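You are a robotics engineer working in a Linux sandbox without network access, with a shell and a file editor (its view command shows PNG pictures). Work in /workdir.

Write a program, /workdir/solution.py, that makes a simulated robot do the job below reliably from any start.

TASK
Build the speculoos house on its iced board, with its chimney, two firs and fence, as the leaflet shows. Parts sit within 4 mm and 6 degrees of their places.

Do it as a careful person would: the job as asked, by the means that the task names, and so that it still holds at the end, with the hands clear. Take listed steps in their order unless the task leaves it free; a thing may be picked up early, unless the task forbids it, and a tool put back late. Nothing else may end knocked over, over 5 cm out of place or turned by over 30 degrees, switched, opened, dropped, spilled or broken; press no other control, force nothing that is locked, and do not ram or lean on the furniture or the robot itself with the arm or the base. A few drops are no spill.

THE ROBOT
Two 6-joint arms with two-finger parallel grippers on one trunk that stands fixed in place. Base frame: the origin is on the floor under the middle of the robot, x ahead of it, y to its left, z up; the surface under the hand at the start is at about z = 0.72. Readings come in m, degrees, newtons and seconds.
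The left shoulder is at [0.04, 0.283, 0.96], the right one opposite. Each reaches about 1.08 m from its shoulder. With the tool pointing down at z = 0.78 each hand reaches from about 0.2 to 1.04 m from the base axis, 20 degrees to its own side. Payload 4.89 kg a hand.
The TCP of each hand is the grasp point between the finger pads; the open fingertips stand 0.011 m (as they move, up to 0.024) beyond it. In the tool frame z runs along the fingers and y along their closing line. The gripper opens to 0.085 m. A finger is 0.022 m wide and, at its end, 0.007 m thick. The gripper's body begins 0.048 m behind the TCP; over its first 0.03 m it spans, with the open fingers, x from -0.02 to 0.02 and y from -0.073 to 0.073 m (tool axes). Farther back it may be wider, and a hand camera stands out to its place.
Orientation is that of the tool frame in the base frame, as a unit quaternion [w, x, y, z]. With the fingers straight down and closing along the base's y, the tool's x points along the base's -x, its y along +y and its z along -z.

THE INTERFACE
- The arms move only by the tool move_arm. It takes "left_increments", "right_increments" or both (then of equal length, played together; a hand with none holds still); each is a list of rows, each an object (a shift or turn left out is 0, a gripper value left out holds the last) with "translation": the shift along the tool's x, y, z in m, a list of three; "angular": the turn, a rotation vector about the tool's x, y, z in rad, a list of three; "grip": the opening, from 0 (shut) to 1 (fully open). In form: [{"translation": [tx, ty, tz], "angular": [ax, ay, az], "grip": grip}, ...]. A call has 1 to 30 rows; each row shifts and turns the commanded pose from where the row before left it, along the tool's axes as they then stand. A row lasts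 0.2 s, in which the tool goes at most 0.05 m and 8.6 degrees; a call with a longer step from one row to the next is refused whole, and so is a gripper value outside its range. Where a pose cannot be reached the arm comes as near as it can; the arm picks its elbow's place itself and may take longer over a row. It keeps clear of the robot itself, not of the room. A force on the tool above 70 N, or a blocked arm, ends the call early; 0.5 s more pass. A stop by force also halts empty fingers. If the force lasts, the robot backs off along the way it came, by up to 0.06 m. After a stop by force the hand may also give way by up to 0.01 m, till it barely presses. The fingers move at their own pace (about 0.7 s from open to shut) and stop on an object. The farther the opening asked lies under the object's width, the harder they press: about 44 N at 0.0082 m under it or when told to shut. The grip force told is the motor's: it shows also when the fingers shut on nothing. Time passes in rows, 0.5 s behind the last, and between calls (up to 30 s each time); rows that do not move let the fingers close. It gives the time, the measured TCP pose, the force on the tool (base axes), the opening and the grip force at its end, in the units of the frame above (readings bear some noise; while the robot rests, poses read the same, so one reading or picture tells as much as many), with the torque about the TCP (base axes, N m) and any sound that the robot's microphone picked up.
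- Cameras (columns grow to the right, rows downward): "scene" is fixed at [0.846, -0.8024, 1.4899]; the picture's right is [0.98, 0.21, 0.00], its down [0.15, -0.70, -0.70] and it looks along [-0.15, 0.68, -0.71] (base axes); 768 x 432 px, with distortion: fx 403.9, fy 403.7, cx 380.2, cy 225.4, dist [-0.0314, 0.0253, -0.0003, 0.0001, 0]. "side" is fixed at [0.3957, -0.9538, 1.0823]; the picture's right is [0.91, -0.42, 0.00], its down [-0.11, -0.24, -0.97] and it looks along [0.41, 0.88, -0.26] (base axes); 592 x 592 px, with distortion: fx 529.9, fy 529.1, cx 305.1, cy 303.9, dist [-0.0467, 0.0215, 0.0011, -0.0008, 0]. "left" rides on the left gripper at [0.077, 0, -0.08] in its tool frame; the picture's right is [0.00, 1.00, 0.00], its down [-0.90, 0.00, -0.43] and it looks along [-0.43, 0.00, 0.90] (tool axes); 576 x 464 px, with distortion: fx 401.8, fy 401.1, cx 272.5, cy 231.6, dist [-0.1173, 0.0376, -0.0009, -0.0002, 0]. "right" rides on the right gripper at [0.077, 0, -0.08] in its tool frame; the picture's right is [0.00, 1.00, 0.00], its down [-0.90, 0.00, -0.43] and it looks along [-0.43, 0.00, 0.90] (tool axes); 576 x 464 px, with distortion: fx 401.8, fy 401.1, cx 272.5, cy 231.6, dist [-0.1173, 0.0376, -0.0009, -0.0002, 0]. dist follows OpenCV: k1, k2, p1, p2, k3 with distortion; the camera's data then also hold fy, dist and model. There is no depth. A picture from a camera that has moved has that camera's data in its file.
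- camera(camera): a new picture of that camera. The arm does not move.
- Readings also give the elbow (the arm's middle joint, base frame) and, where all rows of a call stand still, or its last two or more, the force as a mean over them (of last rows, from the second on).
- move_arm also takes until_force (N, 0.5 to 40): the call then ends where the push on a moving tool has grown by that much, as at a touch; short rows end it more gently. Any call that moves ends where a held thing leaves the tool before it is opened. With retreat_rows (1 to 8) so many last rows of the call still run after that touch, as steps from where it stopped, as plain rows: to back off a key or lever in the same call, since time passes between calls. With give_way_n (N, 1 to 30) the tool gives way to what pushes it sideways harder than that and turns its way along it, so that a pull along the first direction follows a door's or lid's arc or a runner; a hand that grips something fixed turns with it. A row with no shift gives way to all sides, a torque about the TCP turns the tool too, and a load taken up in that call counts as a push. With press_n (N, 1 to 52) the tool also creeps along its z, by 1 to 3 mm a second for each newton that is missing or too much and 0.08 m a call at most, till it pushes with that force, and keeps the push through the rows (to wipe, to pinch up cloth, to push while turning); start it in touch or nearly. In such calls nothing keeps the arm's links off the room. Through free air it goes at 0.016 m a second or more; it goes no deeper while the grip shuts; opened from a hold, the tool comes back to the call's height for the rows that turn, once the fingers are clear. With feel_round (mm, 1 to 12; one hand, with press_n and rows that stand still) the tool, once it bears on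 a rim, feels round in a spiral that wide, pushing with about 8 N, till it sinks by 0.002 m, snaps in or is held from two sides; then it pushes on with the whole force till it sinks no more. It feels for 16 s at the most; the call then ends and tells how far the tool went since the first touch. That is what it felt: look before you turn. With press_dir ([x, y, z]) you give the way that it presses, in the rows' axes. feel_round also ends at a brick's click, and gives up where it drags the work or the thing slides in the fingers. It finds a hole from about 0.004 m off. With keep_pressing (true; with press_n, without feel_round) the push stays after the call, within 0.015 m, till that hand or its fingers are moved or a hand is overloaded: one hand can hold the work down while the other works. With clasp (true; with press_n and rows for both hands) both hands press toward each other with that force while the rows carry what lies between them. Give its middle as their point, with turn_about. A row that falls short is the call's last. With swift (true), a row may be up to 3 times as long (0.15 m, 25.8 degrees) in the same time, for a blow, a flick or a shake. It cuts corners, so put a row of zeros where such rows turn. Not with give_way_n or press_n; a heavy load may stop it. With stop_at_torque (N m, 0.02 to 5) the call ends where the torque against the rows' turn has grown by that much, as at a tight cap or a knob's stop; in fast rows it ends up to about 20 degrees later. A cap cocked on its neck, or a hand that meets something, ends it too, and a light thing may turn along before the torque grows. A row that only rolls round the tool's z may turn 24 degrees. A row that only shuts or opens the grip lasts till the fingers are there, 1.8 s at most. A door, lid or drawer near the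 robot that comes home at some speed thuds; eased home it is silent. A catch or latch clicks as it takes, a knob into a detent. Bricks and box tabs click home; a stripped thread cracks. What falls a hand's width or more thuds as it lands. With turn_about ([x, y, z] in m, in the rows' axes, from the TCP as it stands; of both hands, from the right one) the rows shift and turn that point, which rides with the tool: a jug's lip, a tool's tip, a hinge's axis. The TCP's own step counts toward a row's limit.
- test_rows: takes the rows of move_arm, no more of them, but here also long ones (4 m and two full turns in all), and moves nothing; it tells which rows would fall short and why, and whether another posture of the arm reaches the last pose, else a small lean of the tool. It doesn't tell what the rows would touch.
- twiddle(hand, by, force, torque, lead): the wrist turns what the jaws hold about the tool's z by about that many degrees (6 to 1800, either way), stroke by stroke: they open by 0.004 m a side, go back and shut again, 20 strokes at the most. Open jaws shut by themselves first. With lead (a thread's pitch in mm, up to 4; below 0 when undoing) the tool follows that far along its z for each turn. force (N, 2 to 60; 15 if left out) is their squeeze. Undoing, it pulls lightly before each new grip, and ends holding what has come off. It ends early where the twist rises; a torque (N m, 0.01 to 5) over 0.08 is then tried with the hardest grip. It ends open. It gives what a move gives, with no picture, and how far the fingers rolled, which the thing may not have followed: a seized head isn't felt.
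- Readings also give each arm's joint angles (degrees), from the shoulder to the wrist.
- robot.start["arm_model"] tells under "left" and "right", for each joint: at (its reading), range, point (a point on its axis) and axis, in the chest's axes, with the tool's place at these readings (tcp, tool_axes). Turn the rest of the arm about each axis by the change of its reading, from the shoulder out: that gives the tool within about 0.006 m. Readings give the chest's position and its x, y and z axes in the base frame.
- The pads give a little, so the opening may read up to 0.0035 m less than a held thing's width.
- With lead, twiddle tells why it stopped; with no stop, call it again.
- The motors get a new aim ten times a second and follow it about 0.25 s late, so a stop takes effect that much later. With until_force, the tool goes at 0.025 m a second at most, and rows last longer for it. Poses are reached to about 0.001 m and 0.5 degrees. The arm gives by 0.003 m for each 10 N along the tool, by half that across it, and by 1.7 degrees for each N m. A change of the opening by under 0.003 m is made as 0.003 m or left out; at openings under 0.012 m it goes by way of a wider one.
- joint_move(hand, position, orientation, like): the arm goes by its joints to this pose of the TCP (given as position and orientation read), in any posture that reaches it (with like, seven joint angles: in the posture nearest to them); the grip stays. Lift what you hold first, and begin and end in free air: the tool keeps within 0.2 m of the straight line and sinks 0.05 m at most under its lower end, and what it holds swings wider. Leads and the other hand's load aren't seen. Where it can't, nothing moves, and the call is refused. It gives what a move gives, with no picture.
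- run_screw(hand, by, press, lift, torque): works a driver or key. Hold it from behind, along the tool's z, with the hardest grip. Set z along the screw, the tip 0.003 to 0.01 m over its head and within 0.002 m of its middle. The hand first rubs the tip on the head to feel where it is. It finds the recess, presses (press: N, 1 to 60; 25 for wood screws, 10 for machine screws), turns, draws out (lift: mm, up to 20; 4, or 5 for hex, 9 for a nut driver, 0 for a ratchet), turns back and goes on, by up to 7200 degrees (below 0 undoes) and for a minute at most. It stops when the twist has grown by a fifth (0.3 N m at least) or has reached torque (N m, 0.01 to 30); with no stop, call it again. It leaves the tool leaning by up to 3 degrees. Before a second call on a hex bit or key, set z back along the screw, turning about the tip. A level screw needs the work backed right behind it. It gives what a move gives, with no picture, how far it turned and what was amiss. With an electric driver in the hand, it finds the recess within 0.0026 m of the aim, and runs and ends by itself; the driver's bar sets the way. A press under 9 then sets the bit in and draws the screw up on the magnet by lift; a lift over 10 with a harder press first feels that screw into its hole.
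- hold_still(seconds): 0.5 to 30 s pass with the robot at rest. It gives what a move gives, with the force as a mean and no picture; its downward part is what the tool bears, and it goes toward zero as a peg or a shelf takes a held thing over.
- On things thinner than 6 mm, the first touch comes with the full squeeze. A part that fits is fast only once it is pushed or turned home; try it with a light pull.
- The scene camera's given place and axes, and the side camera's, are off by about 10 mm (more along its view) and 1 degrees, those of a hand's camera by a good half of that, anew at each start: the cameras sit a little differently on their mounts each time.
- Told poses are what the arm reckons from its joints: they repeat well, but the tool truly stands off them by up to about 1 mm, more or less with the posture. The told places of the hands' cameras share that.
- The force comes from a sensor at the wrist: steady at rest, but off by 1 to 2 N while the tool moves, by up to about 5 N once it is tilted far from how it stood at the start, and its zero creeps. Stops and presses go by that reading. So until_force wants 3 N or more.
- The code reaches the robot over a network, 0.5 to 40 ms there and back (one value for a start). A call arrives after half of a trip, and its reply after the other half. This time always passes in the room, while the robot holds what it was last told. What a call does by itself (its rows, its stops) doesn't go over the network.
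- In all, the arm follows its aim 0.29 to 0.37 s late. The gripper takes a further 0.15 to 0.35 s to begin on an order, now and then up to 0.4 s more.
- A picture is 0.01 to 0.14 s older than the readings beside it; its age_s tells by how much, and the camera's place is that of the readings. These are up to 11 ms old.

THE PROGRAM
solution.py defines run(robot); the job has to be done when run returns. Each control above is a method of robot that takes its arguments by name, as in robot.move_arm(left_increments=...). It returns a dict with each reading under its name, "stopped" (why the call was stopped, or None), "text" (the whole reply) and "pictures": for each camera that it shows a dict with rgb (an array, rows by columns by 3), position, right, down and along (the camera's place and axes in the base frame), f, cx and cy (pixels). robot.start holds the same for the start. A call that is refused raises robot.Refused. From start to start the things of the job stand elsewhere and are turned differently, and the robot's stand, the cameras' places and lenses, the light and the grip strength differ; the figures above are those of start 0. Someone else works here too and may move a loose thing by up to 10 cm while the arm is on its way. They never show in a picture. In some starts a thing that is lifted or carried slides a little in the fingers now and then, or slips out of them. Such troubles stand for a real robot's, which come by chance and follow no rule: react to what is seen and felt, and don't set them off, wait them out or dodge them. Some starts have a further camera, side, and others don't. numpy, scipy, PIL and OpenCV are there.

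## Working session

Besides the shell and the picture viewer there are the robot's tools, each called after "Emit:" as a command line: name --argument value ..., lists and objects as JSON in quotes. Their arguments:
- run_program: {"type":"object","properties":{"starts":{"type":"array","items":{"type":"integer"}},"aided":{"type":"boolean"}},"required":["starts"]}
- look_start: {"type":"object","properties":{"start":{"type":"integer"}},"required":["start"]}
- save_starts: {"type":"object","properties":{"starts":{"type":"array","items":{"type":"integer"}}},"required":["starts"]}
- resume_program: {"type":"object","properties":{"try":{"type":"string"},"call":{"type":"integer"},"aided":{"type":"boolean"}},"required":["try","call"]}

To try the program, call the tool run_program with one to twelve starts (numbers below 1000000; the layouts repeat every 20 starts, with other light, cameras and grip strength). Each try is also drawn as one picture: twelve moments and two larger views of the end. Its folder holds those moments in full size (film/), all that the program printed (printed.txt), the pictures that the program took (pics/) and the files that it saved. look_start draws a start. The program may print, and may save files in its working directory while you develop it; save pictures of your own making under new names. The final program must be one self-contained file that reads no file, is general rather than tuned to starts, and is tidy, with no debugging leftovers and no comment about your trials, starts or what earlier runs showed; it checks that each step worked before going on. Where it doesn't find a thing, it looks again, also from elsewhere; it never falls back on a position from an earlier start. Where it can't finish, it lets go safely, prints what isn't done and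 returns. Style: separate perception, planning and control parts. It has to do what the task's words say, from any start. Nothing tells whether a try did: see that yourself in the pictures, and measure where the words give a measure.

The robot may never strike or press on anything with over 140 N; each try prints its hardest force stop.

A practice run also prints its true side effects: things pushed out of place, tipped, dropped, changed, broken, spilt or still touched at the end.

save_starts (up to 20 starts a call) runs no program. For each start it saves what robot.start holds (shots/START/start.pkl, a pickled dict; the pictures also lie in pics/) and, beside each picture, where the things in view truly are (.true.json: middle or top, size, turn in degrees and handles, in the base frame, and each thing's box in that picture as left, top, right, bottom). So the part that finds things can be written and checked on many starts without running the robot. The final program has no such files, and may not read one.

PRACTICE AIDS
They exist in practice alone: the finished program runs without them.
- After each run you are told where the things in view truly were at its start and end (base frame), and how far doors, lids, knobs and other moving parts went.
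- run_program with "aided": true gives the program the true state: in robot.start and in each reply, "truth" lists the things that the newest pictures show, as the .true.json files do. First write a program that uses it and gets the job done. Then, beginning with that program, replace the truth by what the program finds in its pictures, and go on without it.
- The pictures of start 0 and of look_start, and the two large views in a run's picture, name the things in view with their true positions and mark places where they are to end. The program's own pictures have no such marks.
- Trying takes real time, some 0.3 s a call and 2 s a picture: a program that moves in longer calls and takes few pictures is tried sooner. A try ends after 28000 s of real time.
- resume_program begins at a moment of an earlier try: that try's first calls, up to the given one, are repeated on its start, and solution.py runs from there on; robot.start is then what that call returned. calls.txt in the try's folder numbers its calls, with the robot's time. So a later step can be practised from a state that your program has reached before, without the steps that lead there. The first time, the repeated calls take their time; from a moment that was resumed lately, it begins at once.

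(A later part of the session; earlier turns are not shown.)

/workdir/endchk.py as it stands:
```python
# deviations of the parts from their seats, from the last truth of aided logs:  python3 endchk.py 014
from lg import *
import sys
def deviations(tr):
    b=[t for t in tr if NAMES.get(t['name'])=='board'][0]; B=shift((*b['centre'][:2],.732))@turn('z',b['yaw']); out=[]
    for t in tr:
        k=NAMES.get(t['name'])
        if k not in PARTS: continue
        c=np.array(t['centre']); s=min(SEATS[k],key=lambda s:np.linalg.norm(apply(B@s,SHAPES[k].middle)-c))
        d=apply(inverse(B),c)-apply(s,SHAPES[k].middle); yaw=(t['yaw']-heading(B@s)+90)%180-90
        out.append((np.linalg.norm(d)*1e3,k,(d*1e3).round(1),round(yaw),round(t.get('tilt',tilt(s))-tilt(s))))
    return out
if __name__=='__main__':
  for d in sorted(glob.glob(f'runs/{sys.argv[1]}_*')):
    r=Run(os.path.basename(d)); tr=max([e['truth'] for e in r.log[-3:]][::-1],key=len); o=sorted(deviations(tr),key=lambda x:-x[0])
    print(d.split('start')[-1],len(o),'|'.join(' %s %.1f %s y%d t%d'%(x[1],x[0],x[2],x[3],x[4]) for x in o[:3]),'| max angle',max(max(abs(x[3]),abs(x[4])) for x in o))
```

Emit:
run_program --starts '[120,121,122,123,124,129,134,135,136,137,138,139]' --aided true

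```text
start 120: the program ran to its end; ended at 1020 s after 676 calls; force stops 0; side effects: none; picture: runs/015_start120/film.png
truly, at the start (base frame, m): iced cake board middle [0.696, -0.039, 0.731], turned 90.0 degrees; door gable middle [0.83, 0.261, 0.791], turned -88.0 degrees; window gable middle [0.88, 0.262, 0.791], turned -88.0 degrees; biscuit side wall middle [0.78, 0.259, 0.767], turned -88.0 degrees; biscuit fence middle [0.673, 0.3, 0.749], turned -88.0 degrees; biscuit roof half middle [0.707, -0.395, 0.741], turned -90.0 degrees; forked fir half middle [0.772, -0.29, 0.766], turned -90.0 degrees; pointed fir half middle [0.872, -0.29, 0.773], turned -90.0 degrees; biscuit side wall middle [0.73, 0.257, 0.767], turned -88.0 degrees; biscuit fence middle [0.677, 0.209, 0.749], turned -88.0 degrees; biscuit roof half middle [0.894, -0.41, 0.741], turned -34.0 degrees; forked fir half middle [0.722, -0.29, 0.766], turned -90.0 degrees; pointed fir half middle [0.822, -0.29, 0.773], turned -90.0 degrees; biscuit chimney middle [0.609, -0.392, 0.742], turned -52.0 degrees; biscuit wall rack middle [0.775, 0.258, 0.731], turned -88.0 degrees; yellow t-shirt middle [0.761, 0.505, 0.755], its own corners (two of the hem, then the upper outer ends) [[0.674, 0.484, 0.729], [0.755, 0.469, 0.722], [0.839, 0.434, 0.721], [0.72, 0.589, 0.727]], the middle of its top edge [0.846, 0.54, 0.731], 21% lying open
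truly, at the end (base frame, m): iced cake board middle [0.697, -0.039, 0.731], turned 90.0 degrees; door gable middle [0.709, -0.039, 0.794], turned -91.0 degrees; window gable middle [0.629, -0.038, 0.794], turned -91.0 degrees; biscuit side wall middle [0.67, 0.005, 0.77], turned -1.0 degrees; biscuit fence middle [0.775, 0.024, 0.752], turned -90.0 degrees; biscuit roof half middle [0.668, 0.004, 0.835], turned 89.0 degrees; forked fir half middle [0.696, -0.157, 0.769], turned -90.0 degrees; pointed fir half middle [0.697, -0.157, 0.776], turned -180.0 degrees; biscuit side wall middle [0.669, -0.081, 0.77], turned 0.0 degrees; biscuit fence middle [0.774, -0.1, 0.752], turned -90.0 degrees; biscuit roof half middle [0.669, -0.081, 0.835], turned -91.0 degrees; forked fir half middle [0.666, 0.079, 0.769], turned 89.0 degrees; pointed fir half middle [0.666, 0.079, 0.776], turned 0.0 degrees; biscuit chimney middle [0.668, -0.038, 0.873], turned 89.0 degrees

cpu 48 s, robot 1020 s, 97 pictures

start 121: the program ran to its end; ended at 1137 s after 724 calls; force stops 0; side effects: none; picture: runs/015_start121/film.png
truly, at the start (base frame, m): iced cake board middle [0.746, 0.063, 0.731], turned -93.0 degrees; door gable middle [0.781, 0.365, 0.791], turned -88.0 degrees; window gable middle [0.831, 0.367, 0.791], turned -88.0 degrees; biscuit side wall middle [0.731, 0.363, 0.767], turned -88.0 degrees; biscuit fence middle [0.624, 0.405, 0.749], turned -88.0 degrees; biscuit roof half middle [0.652, -0.31, 0.741], turned -90.0 degrees; forked fir half middle [0.718, -0.205, 0.766], turned -90.0 degrees; pointed fir half middle [0.818, -0.205, 0.773], turned -90.0 degrees; biscuit side wall middle [0.681, 0.361, 0.767], turned -88.0 degrees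; biscuit fence middle [0.628, 0.313, 0.749], turned -88.0 degrees; biscuit roof half middle [0.782, -0.31, 0.741], turned -90.0 degrees; forked fir half middle [0.668, -0.205, 0.766], turned -90.0 degrees; pointed fir half middle [0.768, -0.205, 0.773], turned -90.0 degrees; biscuit chimney middle [0.627, -0.171, 0.751], turned 93.0 degrees; biscuit wall rack middle [0.726, 0.363, 0.731], turned -88.0 degrees; biscuit roof rack middle [0.718, -0.26, 0.731], turned -90.0 degrees
truly, at the end (base frame, m): iced cake board middle [0.746, 0.063, 0.731], turned -93.0 degrees; door gable middle [0.734, 0.064, 0.794], turned 87.0 degrees; window gable middle [0.814, 0.06, 0.794], turned 87.0 degrees; biscuit side wall middle [0.777, 0.105, 0.77], turned 177.0 degrees; biscuit fence middle [0.671, 0.128, 0.752], turned 87.0 degrees; biscuit roof half middle [0.775, 0.104, 0.835], turned 87.0 degrees; forked fir half middle [0.77, -0.056, 0.769], turned -93.0 degrees; pointed fir half middle [0.77, -0.057, 0.776], turned 177.0 degrees; biscuit side wall middle [0.771, 0.018, 0.771], turned 177.0 degrees; biscuit fence middle [0.665, 0.004, 0.752], turned -93.0 degrees; biscuit roof half middle [0.772, 0.02, 0.835], turned -93.0 degrees; forked fir half middle [0.752, 0.181, 0.769], turned -93.0 degrees; pointed fir half middle [0.752, 0.18, 0.776], turned 177.0 degrees; biscuit chimney middle [0.773, 0.062, 0.873], turned 87.0 degrees

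cpu 54 s, robot 1137 s, 102 pictures

start 122: the program ran to its end; ended at 1314 s after 904 calls; force stops 0; side effects: none; picture: runs/015_start122/film.png
truly, at the start (base frame, m): iced cake board middle [0.707, -0.005, 0.731], turned -88.0 degrees; door gable middle [0.723, 0.313, 0.791], turned -89.0 degrees; window gable middle [0.773, 0.314, 0.791], turned -89.0 degrees; biscuit side wall middle [0.673, 0.312, 0.767], turned -89.0 degrees; biscuit fence middle [0.567, 0.356, 0.749], turned -89.0 degrees; biscuit roof half middle [0.581, -0.346, 0.741], turned 110.0 degrees; forked fir half middle [0.672, -0.24, 0.766], turned -90.0 degrees; pointed fir half middle [0.772, -0.24, 0.773], turned -90.0 degrees; biscuit side wall middle [0.623, 0.311, 0.767], turned -89.0 degrees; biscuit fence middle [0.569, 0.264, 0.749], turned -89.0 degrees; biscuit roof half middle [0.8, -0.365, 0.741], turned 60.0 degrees; forked fir half middle [0.622, -0.24, 0.766], turned -90.0 degrees; pointed fir half middle [0.722, -0.24, 0.773], turned -90.0 degrees; biscuit chimney middle [0.587, -0.246, 0.751], turned 177.0 degrees; biscuit wall rack middle [0.668, 0.312, 0.731], turned -89.0 degrees; biscuit roof rack middle [0.672, -0.295, 0.731], turned -90.0 degrees
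truly, at the end (base frame, m): iced cake board middle [0.707, -0.005, 0.731], turned -88.0 degrees; door gable middle [0.696, -0.006, 0.794], turned 92.0 degrees; window gable middle [0.776, -0.004, 0.794], turned 92.0 degrees; biscuit side wall middle [0.735, 0.038, 0.77], turned -178.0 degrees; biscuit fence middle [0.631, -0.07, 0.752], turned -88.0 degrees; biscuit roof half middle [0.735, 0.037, 0.835], turned 92.0 degrees; forked fir half middle [0.74, -0.122, 0.769], turned -88.0 degrees; pointed fir half middle [0.74, -0.122, 0.776], turned 2.0 degrees; biscuit side wall middle [0.737, -0.047, 0.77], turned -178.0 degrees; biscuit fence middle [0.628, 0.054, 0.752], turned -88.0 degrees; biscuit roof half middle [0.734, -0.047, 0.835], turned -88.0 degrees; forked fir half middle [0.703, 0.112, 0.769], turned -88.0 degrees; pointed fir half middle [0.703, 0.112, 0.776], turned -179.0 degrees; biscuit chimney middle [0.733, -0.005, 0.873], turned -88.0 degrees; yellow t-shirt middle [0.661, 0.555, 0.755], its own corners (two of the hem, then the upper outer ends) [[0.574, 0.534, 0.729], [0.655, 0.519, 0.722], [0.739, 0.484, 0.721], [0.62, 0.639, 0.727]], the middle of its top edge [0.746, 0.59, 0.731], 21% lying open; red napkin middle [0.648, -0.522, 0.736], its own corners [[0.632, -0.458, 0.722], [0.589, -0.554, 0.74], [0.631, -0.661, 0.716], [0.744, -0.5, 0.721]], 32% lying open

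cpu 67 s, robot 1314 s, 125 pictures

start 123: the program ran to its end; ended at 1038 s after 690 calls; force stops 0; side effects: none; picture: runs/015_start123/film.png
truly, at the start (base frame, m): iced cake board middle [0.609, 0.056, 0.731], turned 146.0 degrees; door gable middle [0.727, 0.35, 0.791], turned -90.0 degrees; window gable middle [0.777, 0.35, 0.791], turned -90.0 degrees; biscuit side wall middle [0.677, 0.35, 0.767], turned -90.0 degrees; biscuit fence middle [0.572, 0.396, 0.749], turned -90.0 degrees; biscuit roof half middle [0.518, -0.28, 0.74], turned 136.0 degrees; forked fir half middle [0.672, -0.19, 0.766], turned -90.0 degrees; pointed fir half middle [0.772, -0.19, 0.773], turned -90.0 degrees; biscuit side wall middle [0.627, 0.35, 0.767], turned -90.0 degrees; biscuit fence middle [0.572, 0.304, 0.749], turned -90.0 degrees; biscuit roof half middle [0.817, -0.31, 0.74], turned -70.0 degrees; forked fir half middle [0.622, -0.19, 0.766], turned -90.0 degrees; pointed fir half middle [0.722, -0.19, 0.773], turned -90.0 degrees; biscuit chimney middle [0.53, -0.171, 0.746], turned -20.0 degrees; biscuit roof rack middle [0.672, -0.245, 0.731], turned -90.0 degrees; biscuit wall rack middle [0.672, 0.35, 0.731], turned -90.0 degrees
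truly, at the end (base frame, m): iced cake board middle [0.609, 0.056, 0.731], turned 146.0 degrees; door gable middle [0.616, 0.066, 0.794], turned 147.0 degrees; window gable middle [0.572, 0.0, 0.794], turned 147.0 degrees; biscuit side wall middle [0.63, 0.009, 0.77], turned -124.0 degrees; biscuit fence middle [0.601, 0.156, 0.752], turned 146.0 degrees; biscuit roof half middle [0.559, 0.057, 0.835], turned 147.0 degrees; forked fir half middle [0.707, -0.01, 0.769], turned 146.0 degrees; pointed fir half middle [0.708, -0.01, 0.776], turned -124.0 degrees; biscuit side wall middle [0.559, 0.057, 0.77], turned -124.0 degrees; biscuit fence middle [0.704, 0.086, 0.752], turned 146.0 degrees; biscuit roof half middle [0.629, 0.009, 0.835], turned -33.0 degrees; forked fir half middle [0.494, 0.097, 0.769], turned 147.0 degrees; pointed fir half middle [0.494, 0.097, 0.776], turned -123.0 degrees; biscuit chimney middle [0.594, 0.033, 0.873], turned -33.0 degrees; yellow t-shirt middle [0.661, 0.605, 0.755], its own corners (two of the hem, then the upper outer ends) [[0.574, 0.584, 0.729], [0.655, 0.569, 0.722], [0.739, 0.534, 0.721], [0.62, 0.689, 0.727]], the middle of its top edge [0.746, 0.64, 0.731], 21% lying open; red napkin middle [0.648, -0.472, 0.736], its own corners [[0.632, -0.408, 0.722], [0.589, -0.504, 0.74], [0.631, -0.611, 0.716], [0.744, -0.45, 0.721]], 32% lying open

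cpu 52 s, robot 1038 s, 104 pictures

start 124: the program ran to its end; ended at 1008 s after 672 calls; force stops 0; side effects: none; picture: runs/015_start124/film.png
truly, at the start (base frame, m): iced cake board middle [0.603, -0.03, 0.731], turned 86.0 degrees; door gable middle [0.734, 0.268, 0.791], turned -89.0 degrees; window gable middle [0.784, 0.269, 0.791], turned -89.0 degrees; biscuit side wall middle [0.684, 0.267, 0.767], turned -89.0 degrees; biscuit fence middle [0.578, 0.31, 0.749], turned -89.0 degrees; biscuit roof half middle [0.617, -0.393, 0.741], turned -86.0 degrees; forked fir half middle [0.675, -0.284, 0.766], turned -86.0 degrees; pointed fir half middle [0.775, -0.278, 0.773], turned -86.0 degrees; biscuit side wall middle [0.634, 0.266, 0.767], turned -89.0 degrees; biscuit fence middle [0.58, 0.218, 0.749], turned -89.0 degrees; biscuit roof half middle [0.747, -0.385, 0.741], turned -86.0 degrees; forked fir half middle [0.625, -0.287, 0.766], turned -86.0 degrees; pointed fir half middle [0.725, -0.281, 0.773], turned -86.0 degrees; biscuit chimney middle [0.482, -0.322, 0.742], turned -47.0 degrees; biscuit wall rack middle [0.679, 0.267, 0.731], turned -89.0 degrees; biscuit roof rack middle [0.679, -0.339, 0.731], turned -86.0 degrees
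truly, at the end (base frame, m): iced cake board middle [0.603, -0.03, 0.731], turned 86.0 degrees; door gable middle [0.615, -0.031, 0.794], turned -94.0 degrees; window gable middle [0.535, -0.026, 0.794], turned -94.0 degrees; biscuit side wall middle [0.579, 0.014, 0.77], turned -3.0 degrees; biscuit fence middle [0.677, -0.097, 0.752], turned 86.0 degrees; biscuit roof half middle [0.573, -0.071, 0.835], turned -93.0 degrees; forked fir half middle [0.58, 0.09, 0.769], turned 87.0 degrees; pointed fir half middle [0.596, -0.148, 0.776], turned -4.0 degrees; biscuit side wall middle [0.573, -0.072, 0.77], turned -3.0 degrees; biscuit fence middle [0.685, 0.027, 0.752], turned -94.0 degrees; biscuit roof half middle [0.578, 0.013, 0.835], turned 87.0 degrees; forked fir half middle [0.595, -0.148, 0.769], turned 86.0 degrees; pointed fir half middle [0.58, 0.09, 0.776], turned -3.0 degrees; biscuit chimney middle [0.575, -0.029, 0.873], turned 87.0 degrees; yellow t-shirt middle [0.661, 0.505, 0.755], its own corners (two of the hem, then the upper outer ends) [[0.574, 0.484, 0.729], [0.655, 0.469, 0.722], [0.739, 0.434, 0.721], [0.62, 0.589, 0.727]], the middle of its top edge [0.746, 0.54, 0.731], 21% lying open

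cpu 48 s, robot 1008 s, 97 pictures

start 129: the program ran to its end; ended at 1080 s after 717 calls; force stops 0; side effects: none; picture: runs/015_start129/film.png
truly, at the start (base frame, m): iced cake board middle [0.789, -0.002, 0.731], turned -88.0 degrees; door gable middle [0.825, 0.287, 0.791], turned -94.0 degrees; window gable middle [0.875, 0.284, 0.791], turned -94.0 degrees; biscuit side wall middle [0.776, 0.29, 0.767], turned -94.0 degrees; biscuit fence middle [0.674, 0.343, 0.749], turned -94.0 degrees; biscuit roof half middle [0.627, -0.367, 0.74], turned 118.0 degrees; forked fir half middle [0.772, -0.24, 0.766], turned -90.0 degrees; pointed fir half middle [0.872, -0.24, 0.773], turned -90.0 degrees; biscuit side wall middle [0.726, 0.294, 0.767], turned -94.0 degrees; biscuit fence middle [0.668, 0.252, 0.749], turned -94.0 degrees; biscuit roof half middle [0.837, -0.345, 0.741], turned -90.0 degrees; forked fir half middle [0.722, -0.24, 0.766], turned -90.0 degrees; pointed fir half middle [0.822, -0.24, 0.773], turned -90.0 degrees; biscuit chimney middle [0.669, -0.24, 0.751], turned -90.0 degrees; biscuit roof rack middle [0.772, -0.295, 0.731], turned -90.0 degrees; biscuit wall rack middle [0.771, 0.291, 0.731], turned -94.0 degrees
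truly, at the end (base frame, m): iced cake board middle [0.79, -0.002, 0.731], turned -88.0 degrees; door gable middle [0.778, -0.003, 0.794], turned 92.0 degrees; window gable middle [0.858, 0.0, 0.794], turned 92.0 degrees; biscuit side wall middle [0.82, -0.044, 0.771], turned -178.0 degrees; biscuit fence middle [0.71, 0.057, 0.752], turned 92.0 degrees; biscuit roof half middle [0.817, 0.04, 0.835], turned 92.0 degrees; forked fir half middle [0.823, -0.119, 0.769], turned -88.0 degrees; pointed fir half middle [0.785, 0.115, 0.776], turned -178.0 degrees; biscuit side wall middle [0.817, 0.041, 0.77], turned -178.0 degrees; biscuit fence middle [0.714, -0.067, 0.752], turned 92.0 degrees; biscuit roof half middle [0.818, -0.044, 0.835], turned -88.0 degrees; forked fir half middle [0.786, 0.115, 0.769], turned -87.0 degrees; pointed fir half middle [0.823, -0.119, 0.776], turned -177.0 degrees; biscuit chimney middle [0.817, -0.002, 0.873], turned -88.0 degrees

cpu 52 s, robot 1080 s, 105 pictures

start 134: the program ran to its end; ended at 1288 s after 844 calls; force stops 0; side effects: none; picture: runs/015_start134/film.png
truly, at the start (base frame, m): iced cake board middle [0.592, -0.132, 0.731], turned 2.0 degrees; door gable middle [0.73, 0.114, 0.791], turned -87.0 degrees; window gable middle [0.779, 0.116, 0.791], turned -87.0 degrees; biscuit side wall middle [0.68, 0.111, 0.767], turned -87.0 degrees; biscuit fence middle [0.572, 0.152, 0.749], turned -87.0 degrees; biscuit roof half middle [0.56, -0.514, 0.741], turned -101.0 degrees; forked fir half middle [0.67, -0.396, 0.766], turned -90.0 degrees; pointed fir half middle [0.77, -0.396, 0.773], turned -90.0 degrees; biscuit side wall middle [0.63, 0.109, 0.767], turned -87.0 degrees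; biscuit fence middle [0.577, 0.06, 0.749], turned -87.0 degrees; biscuit roof half middle [0.789, -0.514, 0.741], turned 110.0 degrees; forked fir half middle [0.62, -0.396, 0.766], turned -90.0 degrees; pointed fir half middle [0.72, -0.396, 0.773], turned -90.0 degrees; biscuit chimney middle [0.543, -0.371, 0.751], turned -41.0 degrees; biscuit wall rack middle [0.675, 0.111, 0.731], turned -87.0 degrees; biscuit roof rack middle [0.669, -0.451, 0.731], turned -90.0 degrees
truly, at the end (base frame, m): iced cake board middle [0.592, -0.132, 0.731], turned 2.0 degrees; door gable middle [0.593, -0.145, 0.794], turned 3.0 degrees; window gable middle [0.59, -0.064, 0.794], turned 3.0 degrees; biscuit side wall middle [0.635, -0.102, 0.77], turned -88.0 degrees; biscuit fence middle [0.658, -0.208, 0.752], turned 2.0 degrees; biscuit roof half middle [0.633, -0.103, 0.835], turned 3.0 degrees; forked fir half middle [0.708, -0.098, 0.769], turned 2.0 degrees; pointed fir half middle [0.709, -0.099, 0.776], turned 92.0 degrees; biscuit side wall middle [0.548, -0.106, 0.77], turned -87.0 degrees; biscuit fence middle [0.534, -0.213, 0.752], turned 2.0 degrees; biscuit roof half middle [0.549, -0.107, 0.835], turned -178.0 degrees; forked fir half middle [0.474, -0.137, 0.769], turned 2.0 degrees; pointed fir half middle [0.475, -0.136, 0.776], turned 92.0 degrees; biscuit chimney middle [0.591, -0.104, 0.873], turned -178.0 degrees; yellow t-shirt middle [0.661, 0.405, 0.755], its own corners (two of the hem, then the upper outer ends) [[0.574, 0.384, 0.729], [0.654, 0.37, 0.722], [0.739, 0.334, 0.721], [0.62, 0.489, 0.727]], the middle of its top edge [0.745, 0.44, 0.731], 21% lying open

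cpu 68 s, robot 1288 s, 120 pictures

start 135: the program ran to its end; ended at 1015 s after 683 calls; force stops 0; side effects: none; picture: runs/015_start135/film.png
truly, at the start (base frame, m): iced cake board middle [0.632, -0.066, 0.731], turned 165.0 degrees; door gable middle [0.725, 0.201, 0.791], turned -87.0 degrees; window gable middle [0.775, 0.204, 0.791], turned -87.0 degrees; biscuit side wall middle [0.675, 0.199, 0.767], turned -87.0 degrees; biscuit fence middle [0.568, 0.24, 0.749], turned -87.0 degrees; biscuit roof half middle [0.544, -0.431, 0.741], turned 81.0 degrees; forked fir half middle [0.672, -0.29, 0.766], turned -90.0 degrees; pointed fir half middle [0.772, -0.29, 0.773], turned -90.0 degrees; biscuit side wall middle [0.625, 0.196, 0.767], turned -87.0 degrees; biscuit fence middle [0.572, 0.148, 0.749], turned -87.0 degrees; biscuit roof half middle [0.737, -0.395, 0.741], turned -90.0 degrees; forked fir half middle [0.622, -0.29, 0.766], turned -90.0 degrees; pointed fir half middle [0.722, -0.29, 0.773], turned -90.0 degrees; biscuit chimney middle [0.549, -0.299, 0.751], turned -58.0 degrees; biscuit roof rack middle [0.672, -0.345, 0.731], turned -90.0 degrees; biscuit wall rack middle [0.67, 0.199, 0.731], turned -87.0 degrees
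truly, at the end (base frame, m): iced cake board middle [0.632, -0.066, 0.731], turned 165.0 degrees; door gable middle [0.635, -0.054, 0.794], turned -15.0 degrees; window gable middle [0.614, -0.132, 0.794], turned -15.0 degrees; biscuit side wall middle [0.665, -0.104, 0.77], turned -105.0 degrees; biscuit fence middle [0.713, -0.006, 0.752], turned -15.0 degrees; biscuit roof half middle [0.584, -0.082, 0.835], turned 165.0 degrees; forked fir half middle [0.746, -0.097, 0.769], turned -15.0 degrees; pointed fir half middle [0.509, -0.065, 0.776], turned 75.0 degrees; biscuit side wall middle [0.583, -0.082, 0.77], turned -105.0 degrees; biscuit fence middle [0.593, 0.025, 0.752], turned -14.0 degrees; biscuit roof half middle [0.665, -0.104, 0.835], turned -15.0 degrees; forked fir half middle [0.509, -0.064, 0.769], turned -15.0 degrees; pointed fir half middle [0.746, -0.097, 0.776], turned 75.0 degrees; biscuit chimney middle [0.624, -0.093, 0.873], turned -15.0 degrees; yellow t-shirt middle [0.661, 0.505, 0.755], its own corners (two of the hem, then the upper outer ends) [[0.574, 0.484, 0.729], [0.655, 0.469, 0.722], [0.739, 0.434, 0.721], [0.62, 0.589, 0.727]], the middle of its top edge [0.746, 0.54, 0.731], 21% lying open

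cpu 46 s, robot 1015 s, 97 pictures

start 136: the program ran to its end; ended at 1001 s after 664 calls; force stops 0; side effects: none; picture: runs/015_start136/film.png
truly, at the start (base frame, m): iced cake board middle [0.751, 0.04, 0.731], turned 177.0 degrees; door gable middle [0.875, 0.351, 0.791], turned -82.0 degrees; window gable middle [0.924, 0.358, 0.791], turned -82.0 degrees; biscuit side wall middle [0.825, 0.345, 0.767], turned -82.0 degrees; biscuit fence middle [0.715, 0.376, 0.749], turned -82.0 degrees; biscuit roof half middle [0.653, -0.288, 0.739], turned -103.0 degrees; forked fir half middle [0.819, -0.175, 0.766], turned -92.0 degrees; pointed fir half middle [0.919, -0.178, 0.773], turned -92.0 degrees; biscuit side wall middle [0.776, 0.338, 0.767], turned -82.0 degrees; biscuit fence middle [0.727, 0.285, 0.749], turned -82.0 degrees; biscuit roof half middle [0.907, -0.304, 0.741], turned -14.0 degrees; forked fir half middle [0.769, -0.174, 0.766], turned -92.0 degrees; pointed fir half middle [0.869, -0.177, 0.773], turned -92.0 degrees; biscuit chimney middle [0.716, -0.172, 0.751], turned -92.0 degrees; biscuit roof rack middle [0.817, -0.23, 0.731], turned -92.0 degrees; biscuit wall rack middle [0.82, 0.344, 0.731], turned -82.0 degrees
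truly, at the end (base frame, m): iced cake board middle [0.751, 0.04, 0.731], turned 177.0 degrees; door gable middle [0.752, 0.052, 0.794], turned -3.0 degrees; window gable middle [0.747, -0.028, 0.794], turned -3.0 degrees; biscuit side wall middle [0.792, 0.009, 0.77], turned -93.0 degrees; biscuit fence middle [0.817, 0.114, 0.752], turned 177.0 degrees; biscuit roof half middle [0.707, 0.015, 0.835], turned 176.0 degrees; forked fir half middle [0.631, 0.017, 0.769], turned 176.0 degrees; pointed fir half middle [0.868, 0.034, 0.776], turned -94.0 degrees; biscuit side wall middle [0.707, 0.014, 0.77], turned -93.0 degrees; biscuit fence middle [0.693, 0.121, 0.752], turned -3.0 degrees; biscuit roof half middle [0.791, 0.01, 0.835], turned -4.0 degrees; forked fir half middle [0.868, 0.034, 0.769], turned 176.0 degrees; pointed fir half middle [0.631, 0.017, 0.776], turned -94.0 degrees; biscuit chimney middle [0.749, 0.014, 0.873], turned -4.0 degrees

cpu 53 s, robot 1001 s, 101 pictures

start 137: the program ran to its end; ended at 1199 s after 761 calls; force stops 0; side effects: none; picture: runs/015_start137/film.png
truly, at the start (base frame, m): iced cake board middle [0.846, -0.08, 0.731], turned -87.0 degrees; door gable middle [0.877, 0.2, 0.791], turned -90.0 degrees; window gable middle [0.927, 0.2, 0.791], turned -90.0 degrees; biscuit side wall middle [0.827, 0.2, 0.767], turned -90.0 degrees; biscuit fence middle [0.722, 0.246, 0.749], turned -90.0 degrees; biscuit roof half middle [0.7, -0.456, 0.741], turned 105.0 degrees; forked fir half middle [0.822, -0.34, 0.766], turned -90.0 degrees; pointed fir half middle [0.922, -0.34, 0.773], turned -90.0 degrees; biscuit side wall middle [0.777, 0.2, 0.767], turned -90.0 degrees; biscuit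 fence middle [0.722, 0.154, 0.749], turned -90.0 degrees; biscuit roof half middle [0.961, -0.496, 0.741], turned 178.0 degrees; forked fir half middle [0.772, -0.34, 0.766], turned -90.0 degrees; pointed fir half middle [0.872, -0.34, 0.773], turned -90.0 degrees; biscuit chimney middle [0.729, -0.325, 0.751], turned 41.0 degrees; biscuit roof rack middle [0.822, -0.395, 0.731], turned -90.0 degrees; biscuit wall rack middle [0.822, 0.2, 0.731], turned -90.0 degrees
truly, at the end (base frame, m): iced cake board middle [0.846, -0.08, 0.731], turned -87.0 degrees; door gable middle [0.834, -0.08, 0.794], turned -88.0 degrees; window gable middle [0.914, -0.077, 0.794], turned -88.0 degrees; biscuit side wall middle [0.873, -0.036, 0.77], turned 2.0 degrees; biscuit fence middle [0.765, -0.022, 0.752], turned -87.0 degrees; biscuit roof half middle [0.869, -0.036, 0.834], turned 92.0 degrees; forked fir half middle [0.84, 0.038, 0.769], turned 93.0 degrees; pointed fir half middle [0.88, -0.196, 0.776], turned 3.0 degrees; biscuit side wall middle [0.876, -0.121, 0.77], turned -178.0 degrees; biscuit fence middle [0.771, -0.145, 0.752], turned -88.0 degrees; biscuit roof half middle [0.875, -0.12, 0.835], turned -88.0 degrees; forked fir half middle [0.881, -0.196, 0.769], turned 93.0 degrees; pointed fir half middle [0.84, 0.038, 0.776], turned 3.0 degrees; biscuit chimney middle [0.873, -0.078, 0.873], turned 92.0 degrees

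cpu 54 s, robot 1199 s, 105 pictures

start 138: the program ran to its end; ended at 1054 s after 703 calls; force stops 0; side effects: none; picture: runs/015_start138/film.png
truly, at the start (base frame, m): iced cake board middle [0.701, 0.014, 0.731], turned -91.0 degrees; door gable middle [0.719, 0.315, 0.791], turned -88.0 degrees; window gable middle [0.769, 0.317, 0.791], turned -88.0 degrees; biscuit side wall middle [0.67, 0.313, 0.767], turned -88.0 degrees; biscuit fence middle [0.563, 0.354, 0.749], turned -88.0 degrees; biscuit roof half middle [0.607, -0.345, 0.741], turned -90.0 degrees; forked fir half middle [0.672, -0.24, 0.766], turned -90.0 degrees; pointed fir half middle [0.772, -0.24, 0.773], turned -90.0 degrees; biscuit side wall middle [0.62, 0.311, 0.767], turned -88.0 degrees; biscuit fence middle [0.567, 0.263, 0.749], turned -88.0 degrees; biscuit roof half middle [0.737, -0.345, 0.741], turned -90.0 degrees; forked fir half middle [0.622, -0.24, 0.766], turned -90.0 degrees; pointed fir half middle [0.722, -0.24, 0.773], turned -90.0 degrees; biscuit chimney middle [0.435, -0.289, 0.742], turned -30.0 degrees; biscuit wall rack middle [0.665, 0.313, 0.731], turned -88.0 degrees; biscuit roof rack middle [0.672, -0.295, 0.731], turned -90.0 degrees
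truly, at the end (base frame, m): iced cake board middle [0.701, 0.014, 0.731], turned -91.0 degrees; door gable middle [0.689, 0.014, 0.794], turned -90.0 degrees; window gable middle [0.769, 0.013, 0.794], turned -90.0 degrees; biscuit side wall middle [0.729, -0.029, 0.771], turned 179.0 degrees; biscuit fence middle [0.623, 0.076, 0.752], turned 90.0 degrees; biscuit roof half middle [0.728, 0.055, 0.835], turned 89.0 degrees; forked fir half middle [0.729, -0.104, 0.769], turned -91.0 degrees; pointed fir half middle [0.729, -0.104, 0.776], turned 179.0 degrees; biscuit side wall middle [0.729, 0.057, 0.77], turned -1.0 degrees; biscuit fence middle [0.622, -0.047, 0.752], turned -91.0 degrees; biscuit roof half middle [0.728, -0.029, 0.835], turned -91.0 degrees; forked fir half middle [0.701, 0.132, 0.769], turned -91.0 degrees; pointed fir half middle [0.701, 0.133, 0.776], turned 179.0 degrees; biscuit chimney middle [0.728, 0.013, 0.873], turned 89.0 degrees; yellow t-shirt middle [0.661, 0.555, 0.755], its own corners (two of the hem, then the upper outer ends) [[0.574, 0.534, 0.729], [0.655, 0.519, 0.722], [0.739, 0.484, 0.721], [0.62, 0.639, 0.727]], the middle of its top edge [0.746, 0.59, 0.731], 21% lying open; red napkin middle [0.648, -0.522, 0.736], its own corners [[0.632, -0.458, 0.722], [0.589, -0.554, 0.74], [0.631, -0.661, 0.716], [0.744, -0.5, 0.721]], 32% lying open

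cpu 50 s, robot 1054 s, 99 pictures

start 139: the program ran to its end; ended at 1090 s after 721 calls; force stops 0; side effects: none; picture: runs/015_start139/film.png
truly, at the start (base frame, m): iced cake board middle [0.706, 0.029, 0.731], turned -90.0 degrees; door gable middle [0.727, 0.3, 0.791], turned -90.0 degrees; window gable middle [0.777, 0.3, 0.791], turned -90.0 degrees; biscuit side wall middle [0.677, 0.3, 0.767], turned -90.0 degrees; biscuit fence middle [0.572, 0.346, 0.749], turned -90.0 degrees; biscuit roof half middle [0.586, -0.357, 0.741], turned -107.0 degrees; forked fir half middle [0.668, -0.231, 0.766], turned -93.0 degrees; pointed fir half middle [0.768, -0.236, 0.773], turned -93.0 degrees; biscuit side wall middle [0.627, 0.3, 0.767], turned -90.0 degrees; biscuit fence middle [0.572, 0.254, 0.749], turned -90.0 degrees; biscuit roof half middle [0.797, -0.362, 0.741], turned 101.0 degrees; forked fir half middle [0.618, -0.229, 0.766], turned -93.0 degrees; pointed fir half middle [0.718, -0.234, 0.773], turned -93.0 degrees; biscuit chimney middle [0.565, -0.227, 0.751], turned -93.0 degrees; biscuit roof rack middle [0.665, -0.286, 0.731], turned -93.0 degrees; biscuit wall rack middle [0.672, 0.3, 0.731], turned -90.0 degrees
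truly, at the end (base frame, m): iced cake board middle [0.706, 0.029, 0.731], turned -90.0 degrees; door gable middle [0.694, 0.029, 0.794], turned 90.0 degrees; window gable middle [0.774, 0.029, 0.794], turned 89.0 degrees; biscuit side wall middle [0.735, 0.071, 0.77], turned 180.0 degrees; biscuit fence middle [0.628, 0.092, 0.752], turned 89.0 degrees; biscuit roof half middle [0.734, -0.013, 0.835], turned -90.0 degrees; forked fir half middle [0.735, -0.088, 0.769], turned -90.0 degrees; pointed fir half middle [0.734, -0.089, 0.776], turned 180.0 degrees; biscuit side wall middle [0.734, -0.014, 0.77], turned -180.0 degrees; biscuit fence middle [0.627, -0.033, 0.752], turned -90.0 degrees; biscuit roof half middle [0.735, 0.071, 0.835], turned 90.0 degrees; forked fir half middle [0.706, 0.147, 0.769], turned -90.0 degrees; pointed fir half middle [0.706, 0.147, 0.776], turned 179.0 degrees; biscuit chimney middle [0.733, 0.029, 0.873], turned -90.0 degrees; yellow t-shirt middle [0.661, 0.555, 0.755], its own corners (two of the hem, then the upper outer ends) [[0.574, 0.534, 0.729], [0.655, 0.519, 0.722], [0.739, 0.484, 0.721], [0.62, 0.639, 0.727]], the middle of its top edge [0.746, 0.59, 0.731], 21% lying open; red napkin middle [0.648, -0.522, 0.736], its own corners [[0.632, -0.458, 0.722], [0.589, -0.554, 0.74], [0.631, -0.661, 0.716], [0.744, -0.5, 0.721]], 32% lying open

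cpu 51 s, robot 1090 s, 104 pictures
```

```bash
cd /workdir && mkdir -p keep/src_015 && cp src/* keep/src_015/; python3 endchk.py 015; for d in runs/015_*; do echo "== $d"; grep -E "SETBACK|NOTE|!!|MISSED|short|stop " $d/trace.txt | cut -c1-170; done
```

```text
120 13  roof 1.6 [1.3 1.  0.3] y-1 t0| chimney 1.6 [1.  1.  0.7] y-1 t0| side wall 1.5 [ 1.  -1.  -0.5] y-1 t0 | max angle 1
121 13  roof 1.4 [-0.7 -1.2  0.3] y0 t0| chimney 1.3 [-0.4 -1.   0.7] y0 t0| fence 1.2 [1.2 0.2 0. ] y0 t0 | max angle 1
122 13  roof 2.8 [ 1.2 -2.5  0.3] y0 t0| chimney 2.3 [ 0.9 -2.   0.7] y0 t0| side wall 1.9 [ 1.   1.5 -0.5] y0 t0 | max angle 1
123 13  side wall 1.4 [-1.  -0.9 -0.5] y0 t0| roof 1.2 [-1.1 -0.2  0.3] y1 t0| pointed fir 1.2 [-1.  -0.6  0. ] y0 t0 | max angle 1
124 13  roof 1.6 [-1.3 -0.9  0.3] y1 t0| side wall 1.5 [-1.  -1.  -0.5] y1 t0| side wall 1.4 [-0.8 -1.  -0.5] y1 t0 | max angle 1
129 13  roof 1.9 [ 1.2 -1.5  0.3] y0 t0| chimney 1.6 [ 0.9 -1.   0.7] y0 t0| pointed fir 1.3 [ 0.9 -0.9  0. ] y0 t0 | max angle 1
134 13  roof 1.6 [-0.4 -1.5  0.3] y0 t0| fence 1.5 [ 1.2 -0.9  0. ] y0 t0| fence 1.3 [ 1.3 -0.3  0. ] y0 t0 | max angle 1
135 13  side wall 1.4 [ 1.3  0.2 -0.5] y0 t0| pointed fir 1.4 [1.1 0.9 0. ] y0 t0| forked fir 1.3 [ 1.3 -0.1  0. ] y0 t0 | max angle 1
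136 13  chimney 2.2 [ 0.6 -1.9  0.7] y-1 t0| roof 1.2 [ 0.9 -0.7  0.3] y-1 t0| side wall 1.0 [ 0.4  0.8 -0.5] y0 t0 | max angle 1
137 13  roof 3.0 [-1.  -2.7 -0.7] y-1 t0| pointed fir 2.2 [-0.4 -2.1  0. ] y0 t0| side wall 1.4 [ 0.5  1.3 -0.5] y-1 t0 | max angle 1
138 13  pointed fir 2.3 [-1.  -2.1  0. ] y0 t0| forked fir 2.1 [ 0.  -2.1  0. ] y0 t0| roof 1.8 [ 0.3 -1.7  0.3] y0 t0 | max angle 1
139 13  pointed fir 2.0 [-0. -2.  0.] y0 t0| side wall 1.5 [ 1.   1.  -0.5] y0 t0| forked fir 1.4 [-1. -1.  0.] y0 t0 | max angle 1
== runs/015_start120
== runs/015_start121
 531.3 NOTE found # roof [48, 49, 50] [ 701.5 -288.   729.1] y-89.1 t[0. 0.]  err [1. 2. 1.] tilt 0/0 yaw -0
 531.3 SETBACK Setback the roof was not where it had been
== runs/015_start122
 173.6 SETBACK Setback the door gable does not sit right
 937.3 NOTE found # pointed fir [90, 91, 92] [ 755.8 -122.6  770.2] y2.2 t[69.7  0.1]  err [-1. -1.  1.] tilt 110/110 yaw 0
 937.3 SETBACK Setback the pointed fir does not sit right
 980.6 NOTE handover # [500.  -30.2 898. ] y-90.0 t[43.4 -0. ]
1135.1 SETBACK Setback the fence does not sit right
== runs/015_start123
 495.4 NOTE found # roof [49, 50, 51] [ 908.4 -290.5  719.7] y-74.5 t[ 0. -0.]  err [0. 0. 0.] tilt 0/0 yaw 1
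 495.4 SETBACK Setback the roof was not where it had been
== runs/015_start124
== runs/015_start129
 234.4 SETBACK Setback the window gable does not sit right
== runs/015_start134
 176.1 SETBACK Setback the door gable does not sit right
 495.9    MISSED pose by [-2.9  1.3  2.6] [-0.1 -0.2  0.5]
 578.1 SETBACK Setback the roof slipped out of the fingers
 694.3    !! heard: thud
 694.3    stop stopped in row 7 (right hand): the held thing left the tool; the commanded pose is now the measured one
 696.4 SETBACK Setback the chimney slipped out of the fingers
 711.8 NOTE unfound # chimney [66, 67, 68] [ 541.3 -371.5  698. ] y-40.7 t[ 0.2 -0.3]  err [ 78. -76. -11.] tilt 0/90 yaw 26
 736.6 NOTE found # chimney [69, 70, 71] [ 461.4 -298.1  764.9] y-66.5 t[ -2.5 -17.2]  err [ 4.  0. 13.] tilt 163/90 yaw 0
== runs/015_start135
1015.3    MISSED pose by [-3.5  1.3  1.7] [0.3 0.  0.2]
== runs/015_start136
 525.5 NOTE found # roof [53, 54, 55] [715.1  15.5 825.5] y176.3 t[-42.   -0.1]  err [-0.  1. -0.] tilt 42/42 yaw -1
== runs/015_start137
1094.3 SETBACK Setback the fence does not sit right
== runs/015_start138
== runs/015_start139
  73.3    MISSED pose by [1.3 1.9 3.3] [ 0.2  0.2 -0.2]
 247.8 SETBACK Setback the window gable does not sit right
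```

```bash
cd /workdir && awk '$1>860 && $1<945' runs/015_start122/trace.txt | cut -c1-170; echo; awk '$1>540 && $1<830' runs/015_start134/trace.txt | cut -c1-170
```

```text
 860.3    measure pointed fir [84] [ 2.1  0.7 -0.5] [ 0.  -0.  -1.5] 294/360 err [-2. -2.  2.] tilt 0/0 yaw -1
 863.7    there True 0.98
 863.7    measure pointed fir [84, 85] [-0.2  0.2 -0.4] [-0.  0.  0.] 404/459 err [-1. -2.  2.] tilt 0/0 yaw -1
 877.9    tries 2.5 2.7 3.8 grip True 6.7 mm 3.8 N
 879.5    TRUE in hand pointed fir [-1.7 -0.3  2.1  0.8]
 885.1    measure board [86] [-1.6  0.1  1.3] [0.  0.  0.4] 439/735 
 889.0    measure board [87] [ 0.3  0.7 -0.9] [-0.  -0.  -0.1] 422/609 
 889.0    held pointed fir 87 [ 0.3 -1.1 -0. ] [ 0. -0.  0.] 73/79
 903.6    TRUE in hand pointed fir [-0.9 -0.3 -0.2  4.8]
 910.2    TRUE in hand pointed fir [-22.3   0.6 -24.3  43.7]
 912.1    TRUE in hand pointed fir [-33.9   0.3 -23.1  61.8]
 912.1    felt off [-0.1 -0.2  0.8] free sq 4.0
 922.3    measure board [88, 89] [-0.3  0.6  0.4] [-0.  -0.  -0.3] 148/164 
 922.3    measure pointed fir [88, 89] [ 1.4  0.3 -0.6] [-0.1  0.  -0.2] 47/305 err [-60.  -2.  22.] tilt 0/110 yaw -1
 937.3 NOTE found # pointed fir [90, 91, 92] [ 755.8 -122.6  770.2] y2.2 t[69.7  0.1]  err [-1. -1.  1.] tilt 110/110 yaw 0
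 937.3 SETBACK Setback the pointed fir does not sit right
 937.3 TAKE pointed fir right [ 755.8 -122.6  770.2] y2.2 t[69.7  0.1] spot [10. -0. 26.] lean 87 w7

 540.1    felt off [-0.1 -0.5  2.3] stopped sq 10.9
 550.9    measure board [51, 52] [ 0.4 -0.1 -0.2] [-0.  -0.  -0.3] 214/237 
 550.9    measure roof [51, 52] [ 0.8  0.4 -0.2] [0. 0. 0.] 456/635 err [ 0. -0. -1.] tilt 42/42 yaw -0
 550.9 PLACED
 550.9 TAKE roof right [ 560.4 -514.8  728.6] y-101.3 t[-0.  0.] spot [12.  0. 22.] lean 0 w24
 562.2    measure roof [53] [-1.3 -0.7  0.6] [ 0.  -0.   0.3] 281/342 err [-0.  1.  1.] tilt 0/0 yaw -0
 565.8    there True 0.79
 565.8    measure roof [53, 54] [ 0.8  0.3 -0.9] [ 0. -0.  0.] 446/549 err [ 0. -0. -0.] tilt 0/0 yaw 0
 577.0    tries grip True 23.7 mm 10.3 N
 578.1 SETBACK Setback the roof slipped out of the fingers
 579.1    TRUE in hand roof [-0.8  0.2  8.2 -0.3]
 579.1 PUT BACK
 585.9    touch off [ 0.1 -0.2 15.4] dF [-0.3  0.9  0.4] sq 12.8
 591.2 INSPECT
 608.0    measure board [55, 56, 57] [-1.4  0.3  0.3] [-0.   0.   0.1] 953/954 
 608.0    review [55, 56, 57] missed [] seated 5
 608.0 TAKE roof right [ 560.1 -514.2  728.3] y-101.0 t[0. 0.] spot [12.  0. 22.] lean 0 w24
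 621.8    measure roof [58] [ 0.2 -0.5  0.9] [-0.  0. -0.] 307/359 err [-0.  1.  1.] tilt 0/0 yaw -0
 628.4    there True 0.77
 628.4    measure roof [58, 59] [ 0.7  0.4 -1.1] [ 0.  -0.   0.1] 435/536 err [-0. -0. -0.] tilt 0/0 yaw 0
 636.5    tries grip True 23.7 mm 9.7 N
 637.6    TRUE in hand roof [ 0.  -0.3 -0.6 -0.2]
 647.6    measure board [60] [0.3 0.1 0.6] [-0. -0.  0.] 122/122 
 651.3    measure board [61] [-0.   0.  -0.1] [ 0. -0.  0.] 145/145 
 651.3    held roof 61 [-0.2 -0.5 -0.1] [-0. -0.  0.] 134/324
 658.4    felt off [0.8 0.1 2. ] stopped sq 10.9
 669.2    measure board [62, 63] [ 0.1  0.1 -0.3] [-0. -0. -0.] 414/414 
 669.2    measure roof [62, 63] [ 1.  -0.9 -0.4] [-0.1 -0.  -0.1] 513/583 err [-1.  0. -1.] tilt 42/42 yaw 0
 669.2 PLACED
 669.2 TAKE chimney right [ 543.4 -370.5  729.7] y-41.6 t[-0.  0.] spot [ 0.  0. 32.] lean 0 w22
 679.8    measure chimney [64] [-1.1 -1.6 -0.9] [-0.   0.   0.7] 237/248 err [-1. -0. -0.] tilt 0/0 yaw 0
 683.1    there True 0.95
 683.1    measure chimney [64, 65] [-0.1 -0.2  0.5] [ 0. -0. -0.] 429/445 err [-2. -0.  0.] tilt 0/0 yaw 0
 691.4    tries grip True 21.6 mm 11.6 N
 692.5    TRUE in hand chimney [-0.8 -0.2  0.7  0.9]
 694.3    !! heard: thud
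 694.3    stop stopped in row 7 (right hand): the held thing left the tool; the commanded pose is now the measured one
 696.4 SETBACK Setback the chimney slipped out of the fingers
 711.8 NOTE unfound # chimney [66, 67, 68] [ 541.3 -371.5  698. ] y-40.7 t[ 0.2 -0.3]  err [ 78. -76. -11.] tilt 0/90 yaw 26
 736.6 NOTE found # chimney [69, 70, 71] [ 461.4 -298.1  764.9] y-66.5 t[ -2.5 -17.2]  err [ 4.  0. 13.] tilt 163/90 yaw 0
 736.6    measure pointed fir [69, 70, 71] [-0.9 -0.6  0.6] [-0.  -0.  -0.2] 479/712 err [-1. -0. -0.] tilt 0/0 yaw -0
 736.6    measure roof [69, 70, 71] [1.  0.6 0.1] [-0.1  0.   0.2] 307/445 err [-1. -0. -1.] tilt 42/42 yaw -0
 736.6    measure chimney [69, 70, 71] [-0.5 23.  14.4] [44.8 -0.9  0.6] 404/540 err [-1. -0.  3.] tilt 118/90 yaw 1
 736.6    review [69, 70, 71] missed [] seated 6
 736.6 INSPECT
 758.1    measure board [72, 73, 74] [-0.2 -0.2 -0. ] [0. 0. 0.] 923/923 
 758.1    measure chimney [72, 73, 74] [ 0.5 13.4  4.7] [29.3  1.1 -3. ] 405/446 err [-0. -1. -0.] tilt 89/90 yaw 0
 758.1    review [72, 73, 74] missed [] seated 6
 758.1 TAKE chimney right [ 442.6 -304.3  730.3] y-66.8 t[ -0.4 -88.7] spot [-0. -7. 32.] lean 30 w36
 767.7    measure chimney [75] [-0.5 -0.9 -0.4] [-1.4 -0.3 -0.6] 234/264 err [-1. -0.  0.] tilt 90/90 yaw 1
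 773.5    there True 0.64
 773.5    measure chimney [75, 76] [ 0.2 -0.5  0.4] [0.  0.  0.1] 378/481 err [-0. -0.  1.] tilt 90/90 yaw 1
 783.5    tries grip True 35.7 mm 9.0 N
 784.6    TRUE in hand chimney [-1.  -0.4 -0.4 -0.1]
 794.3    measure board [77] [ 0.3 -0.3 -0.1] [ 0.  -0.   0.3] 440/758 
 799.3    measure board [78] [ 0.4 -0.2  0.1] [-0. -0.  0.] 405/823 
 799.3    held chimney 78 [-0.1  0.1  0.1] [-0.  -0.1  0.1] 74/95
 806.5    felt off [0.4 0.  4.1] stopped sq 9.8
 818.9    measure board [79, 80] [-0.1  0.2  0. ] [-0.   0.  -0.4] 191/191 
 818.9    measure chimney [79, 80] [-0.2  0.9  0.6] [-0.4  0.  -0.2] 326/390 err [-0. -0. -1.] tilt 0/0 yaw 0
 818.9 PLACED
 818.9 TAKE forked fir right [ 619.3 -397.2  728.8] y-89.1 t[-0. -0.] spot [ 0.  0. 56.] lean 0 w7
```

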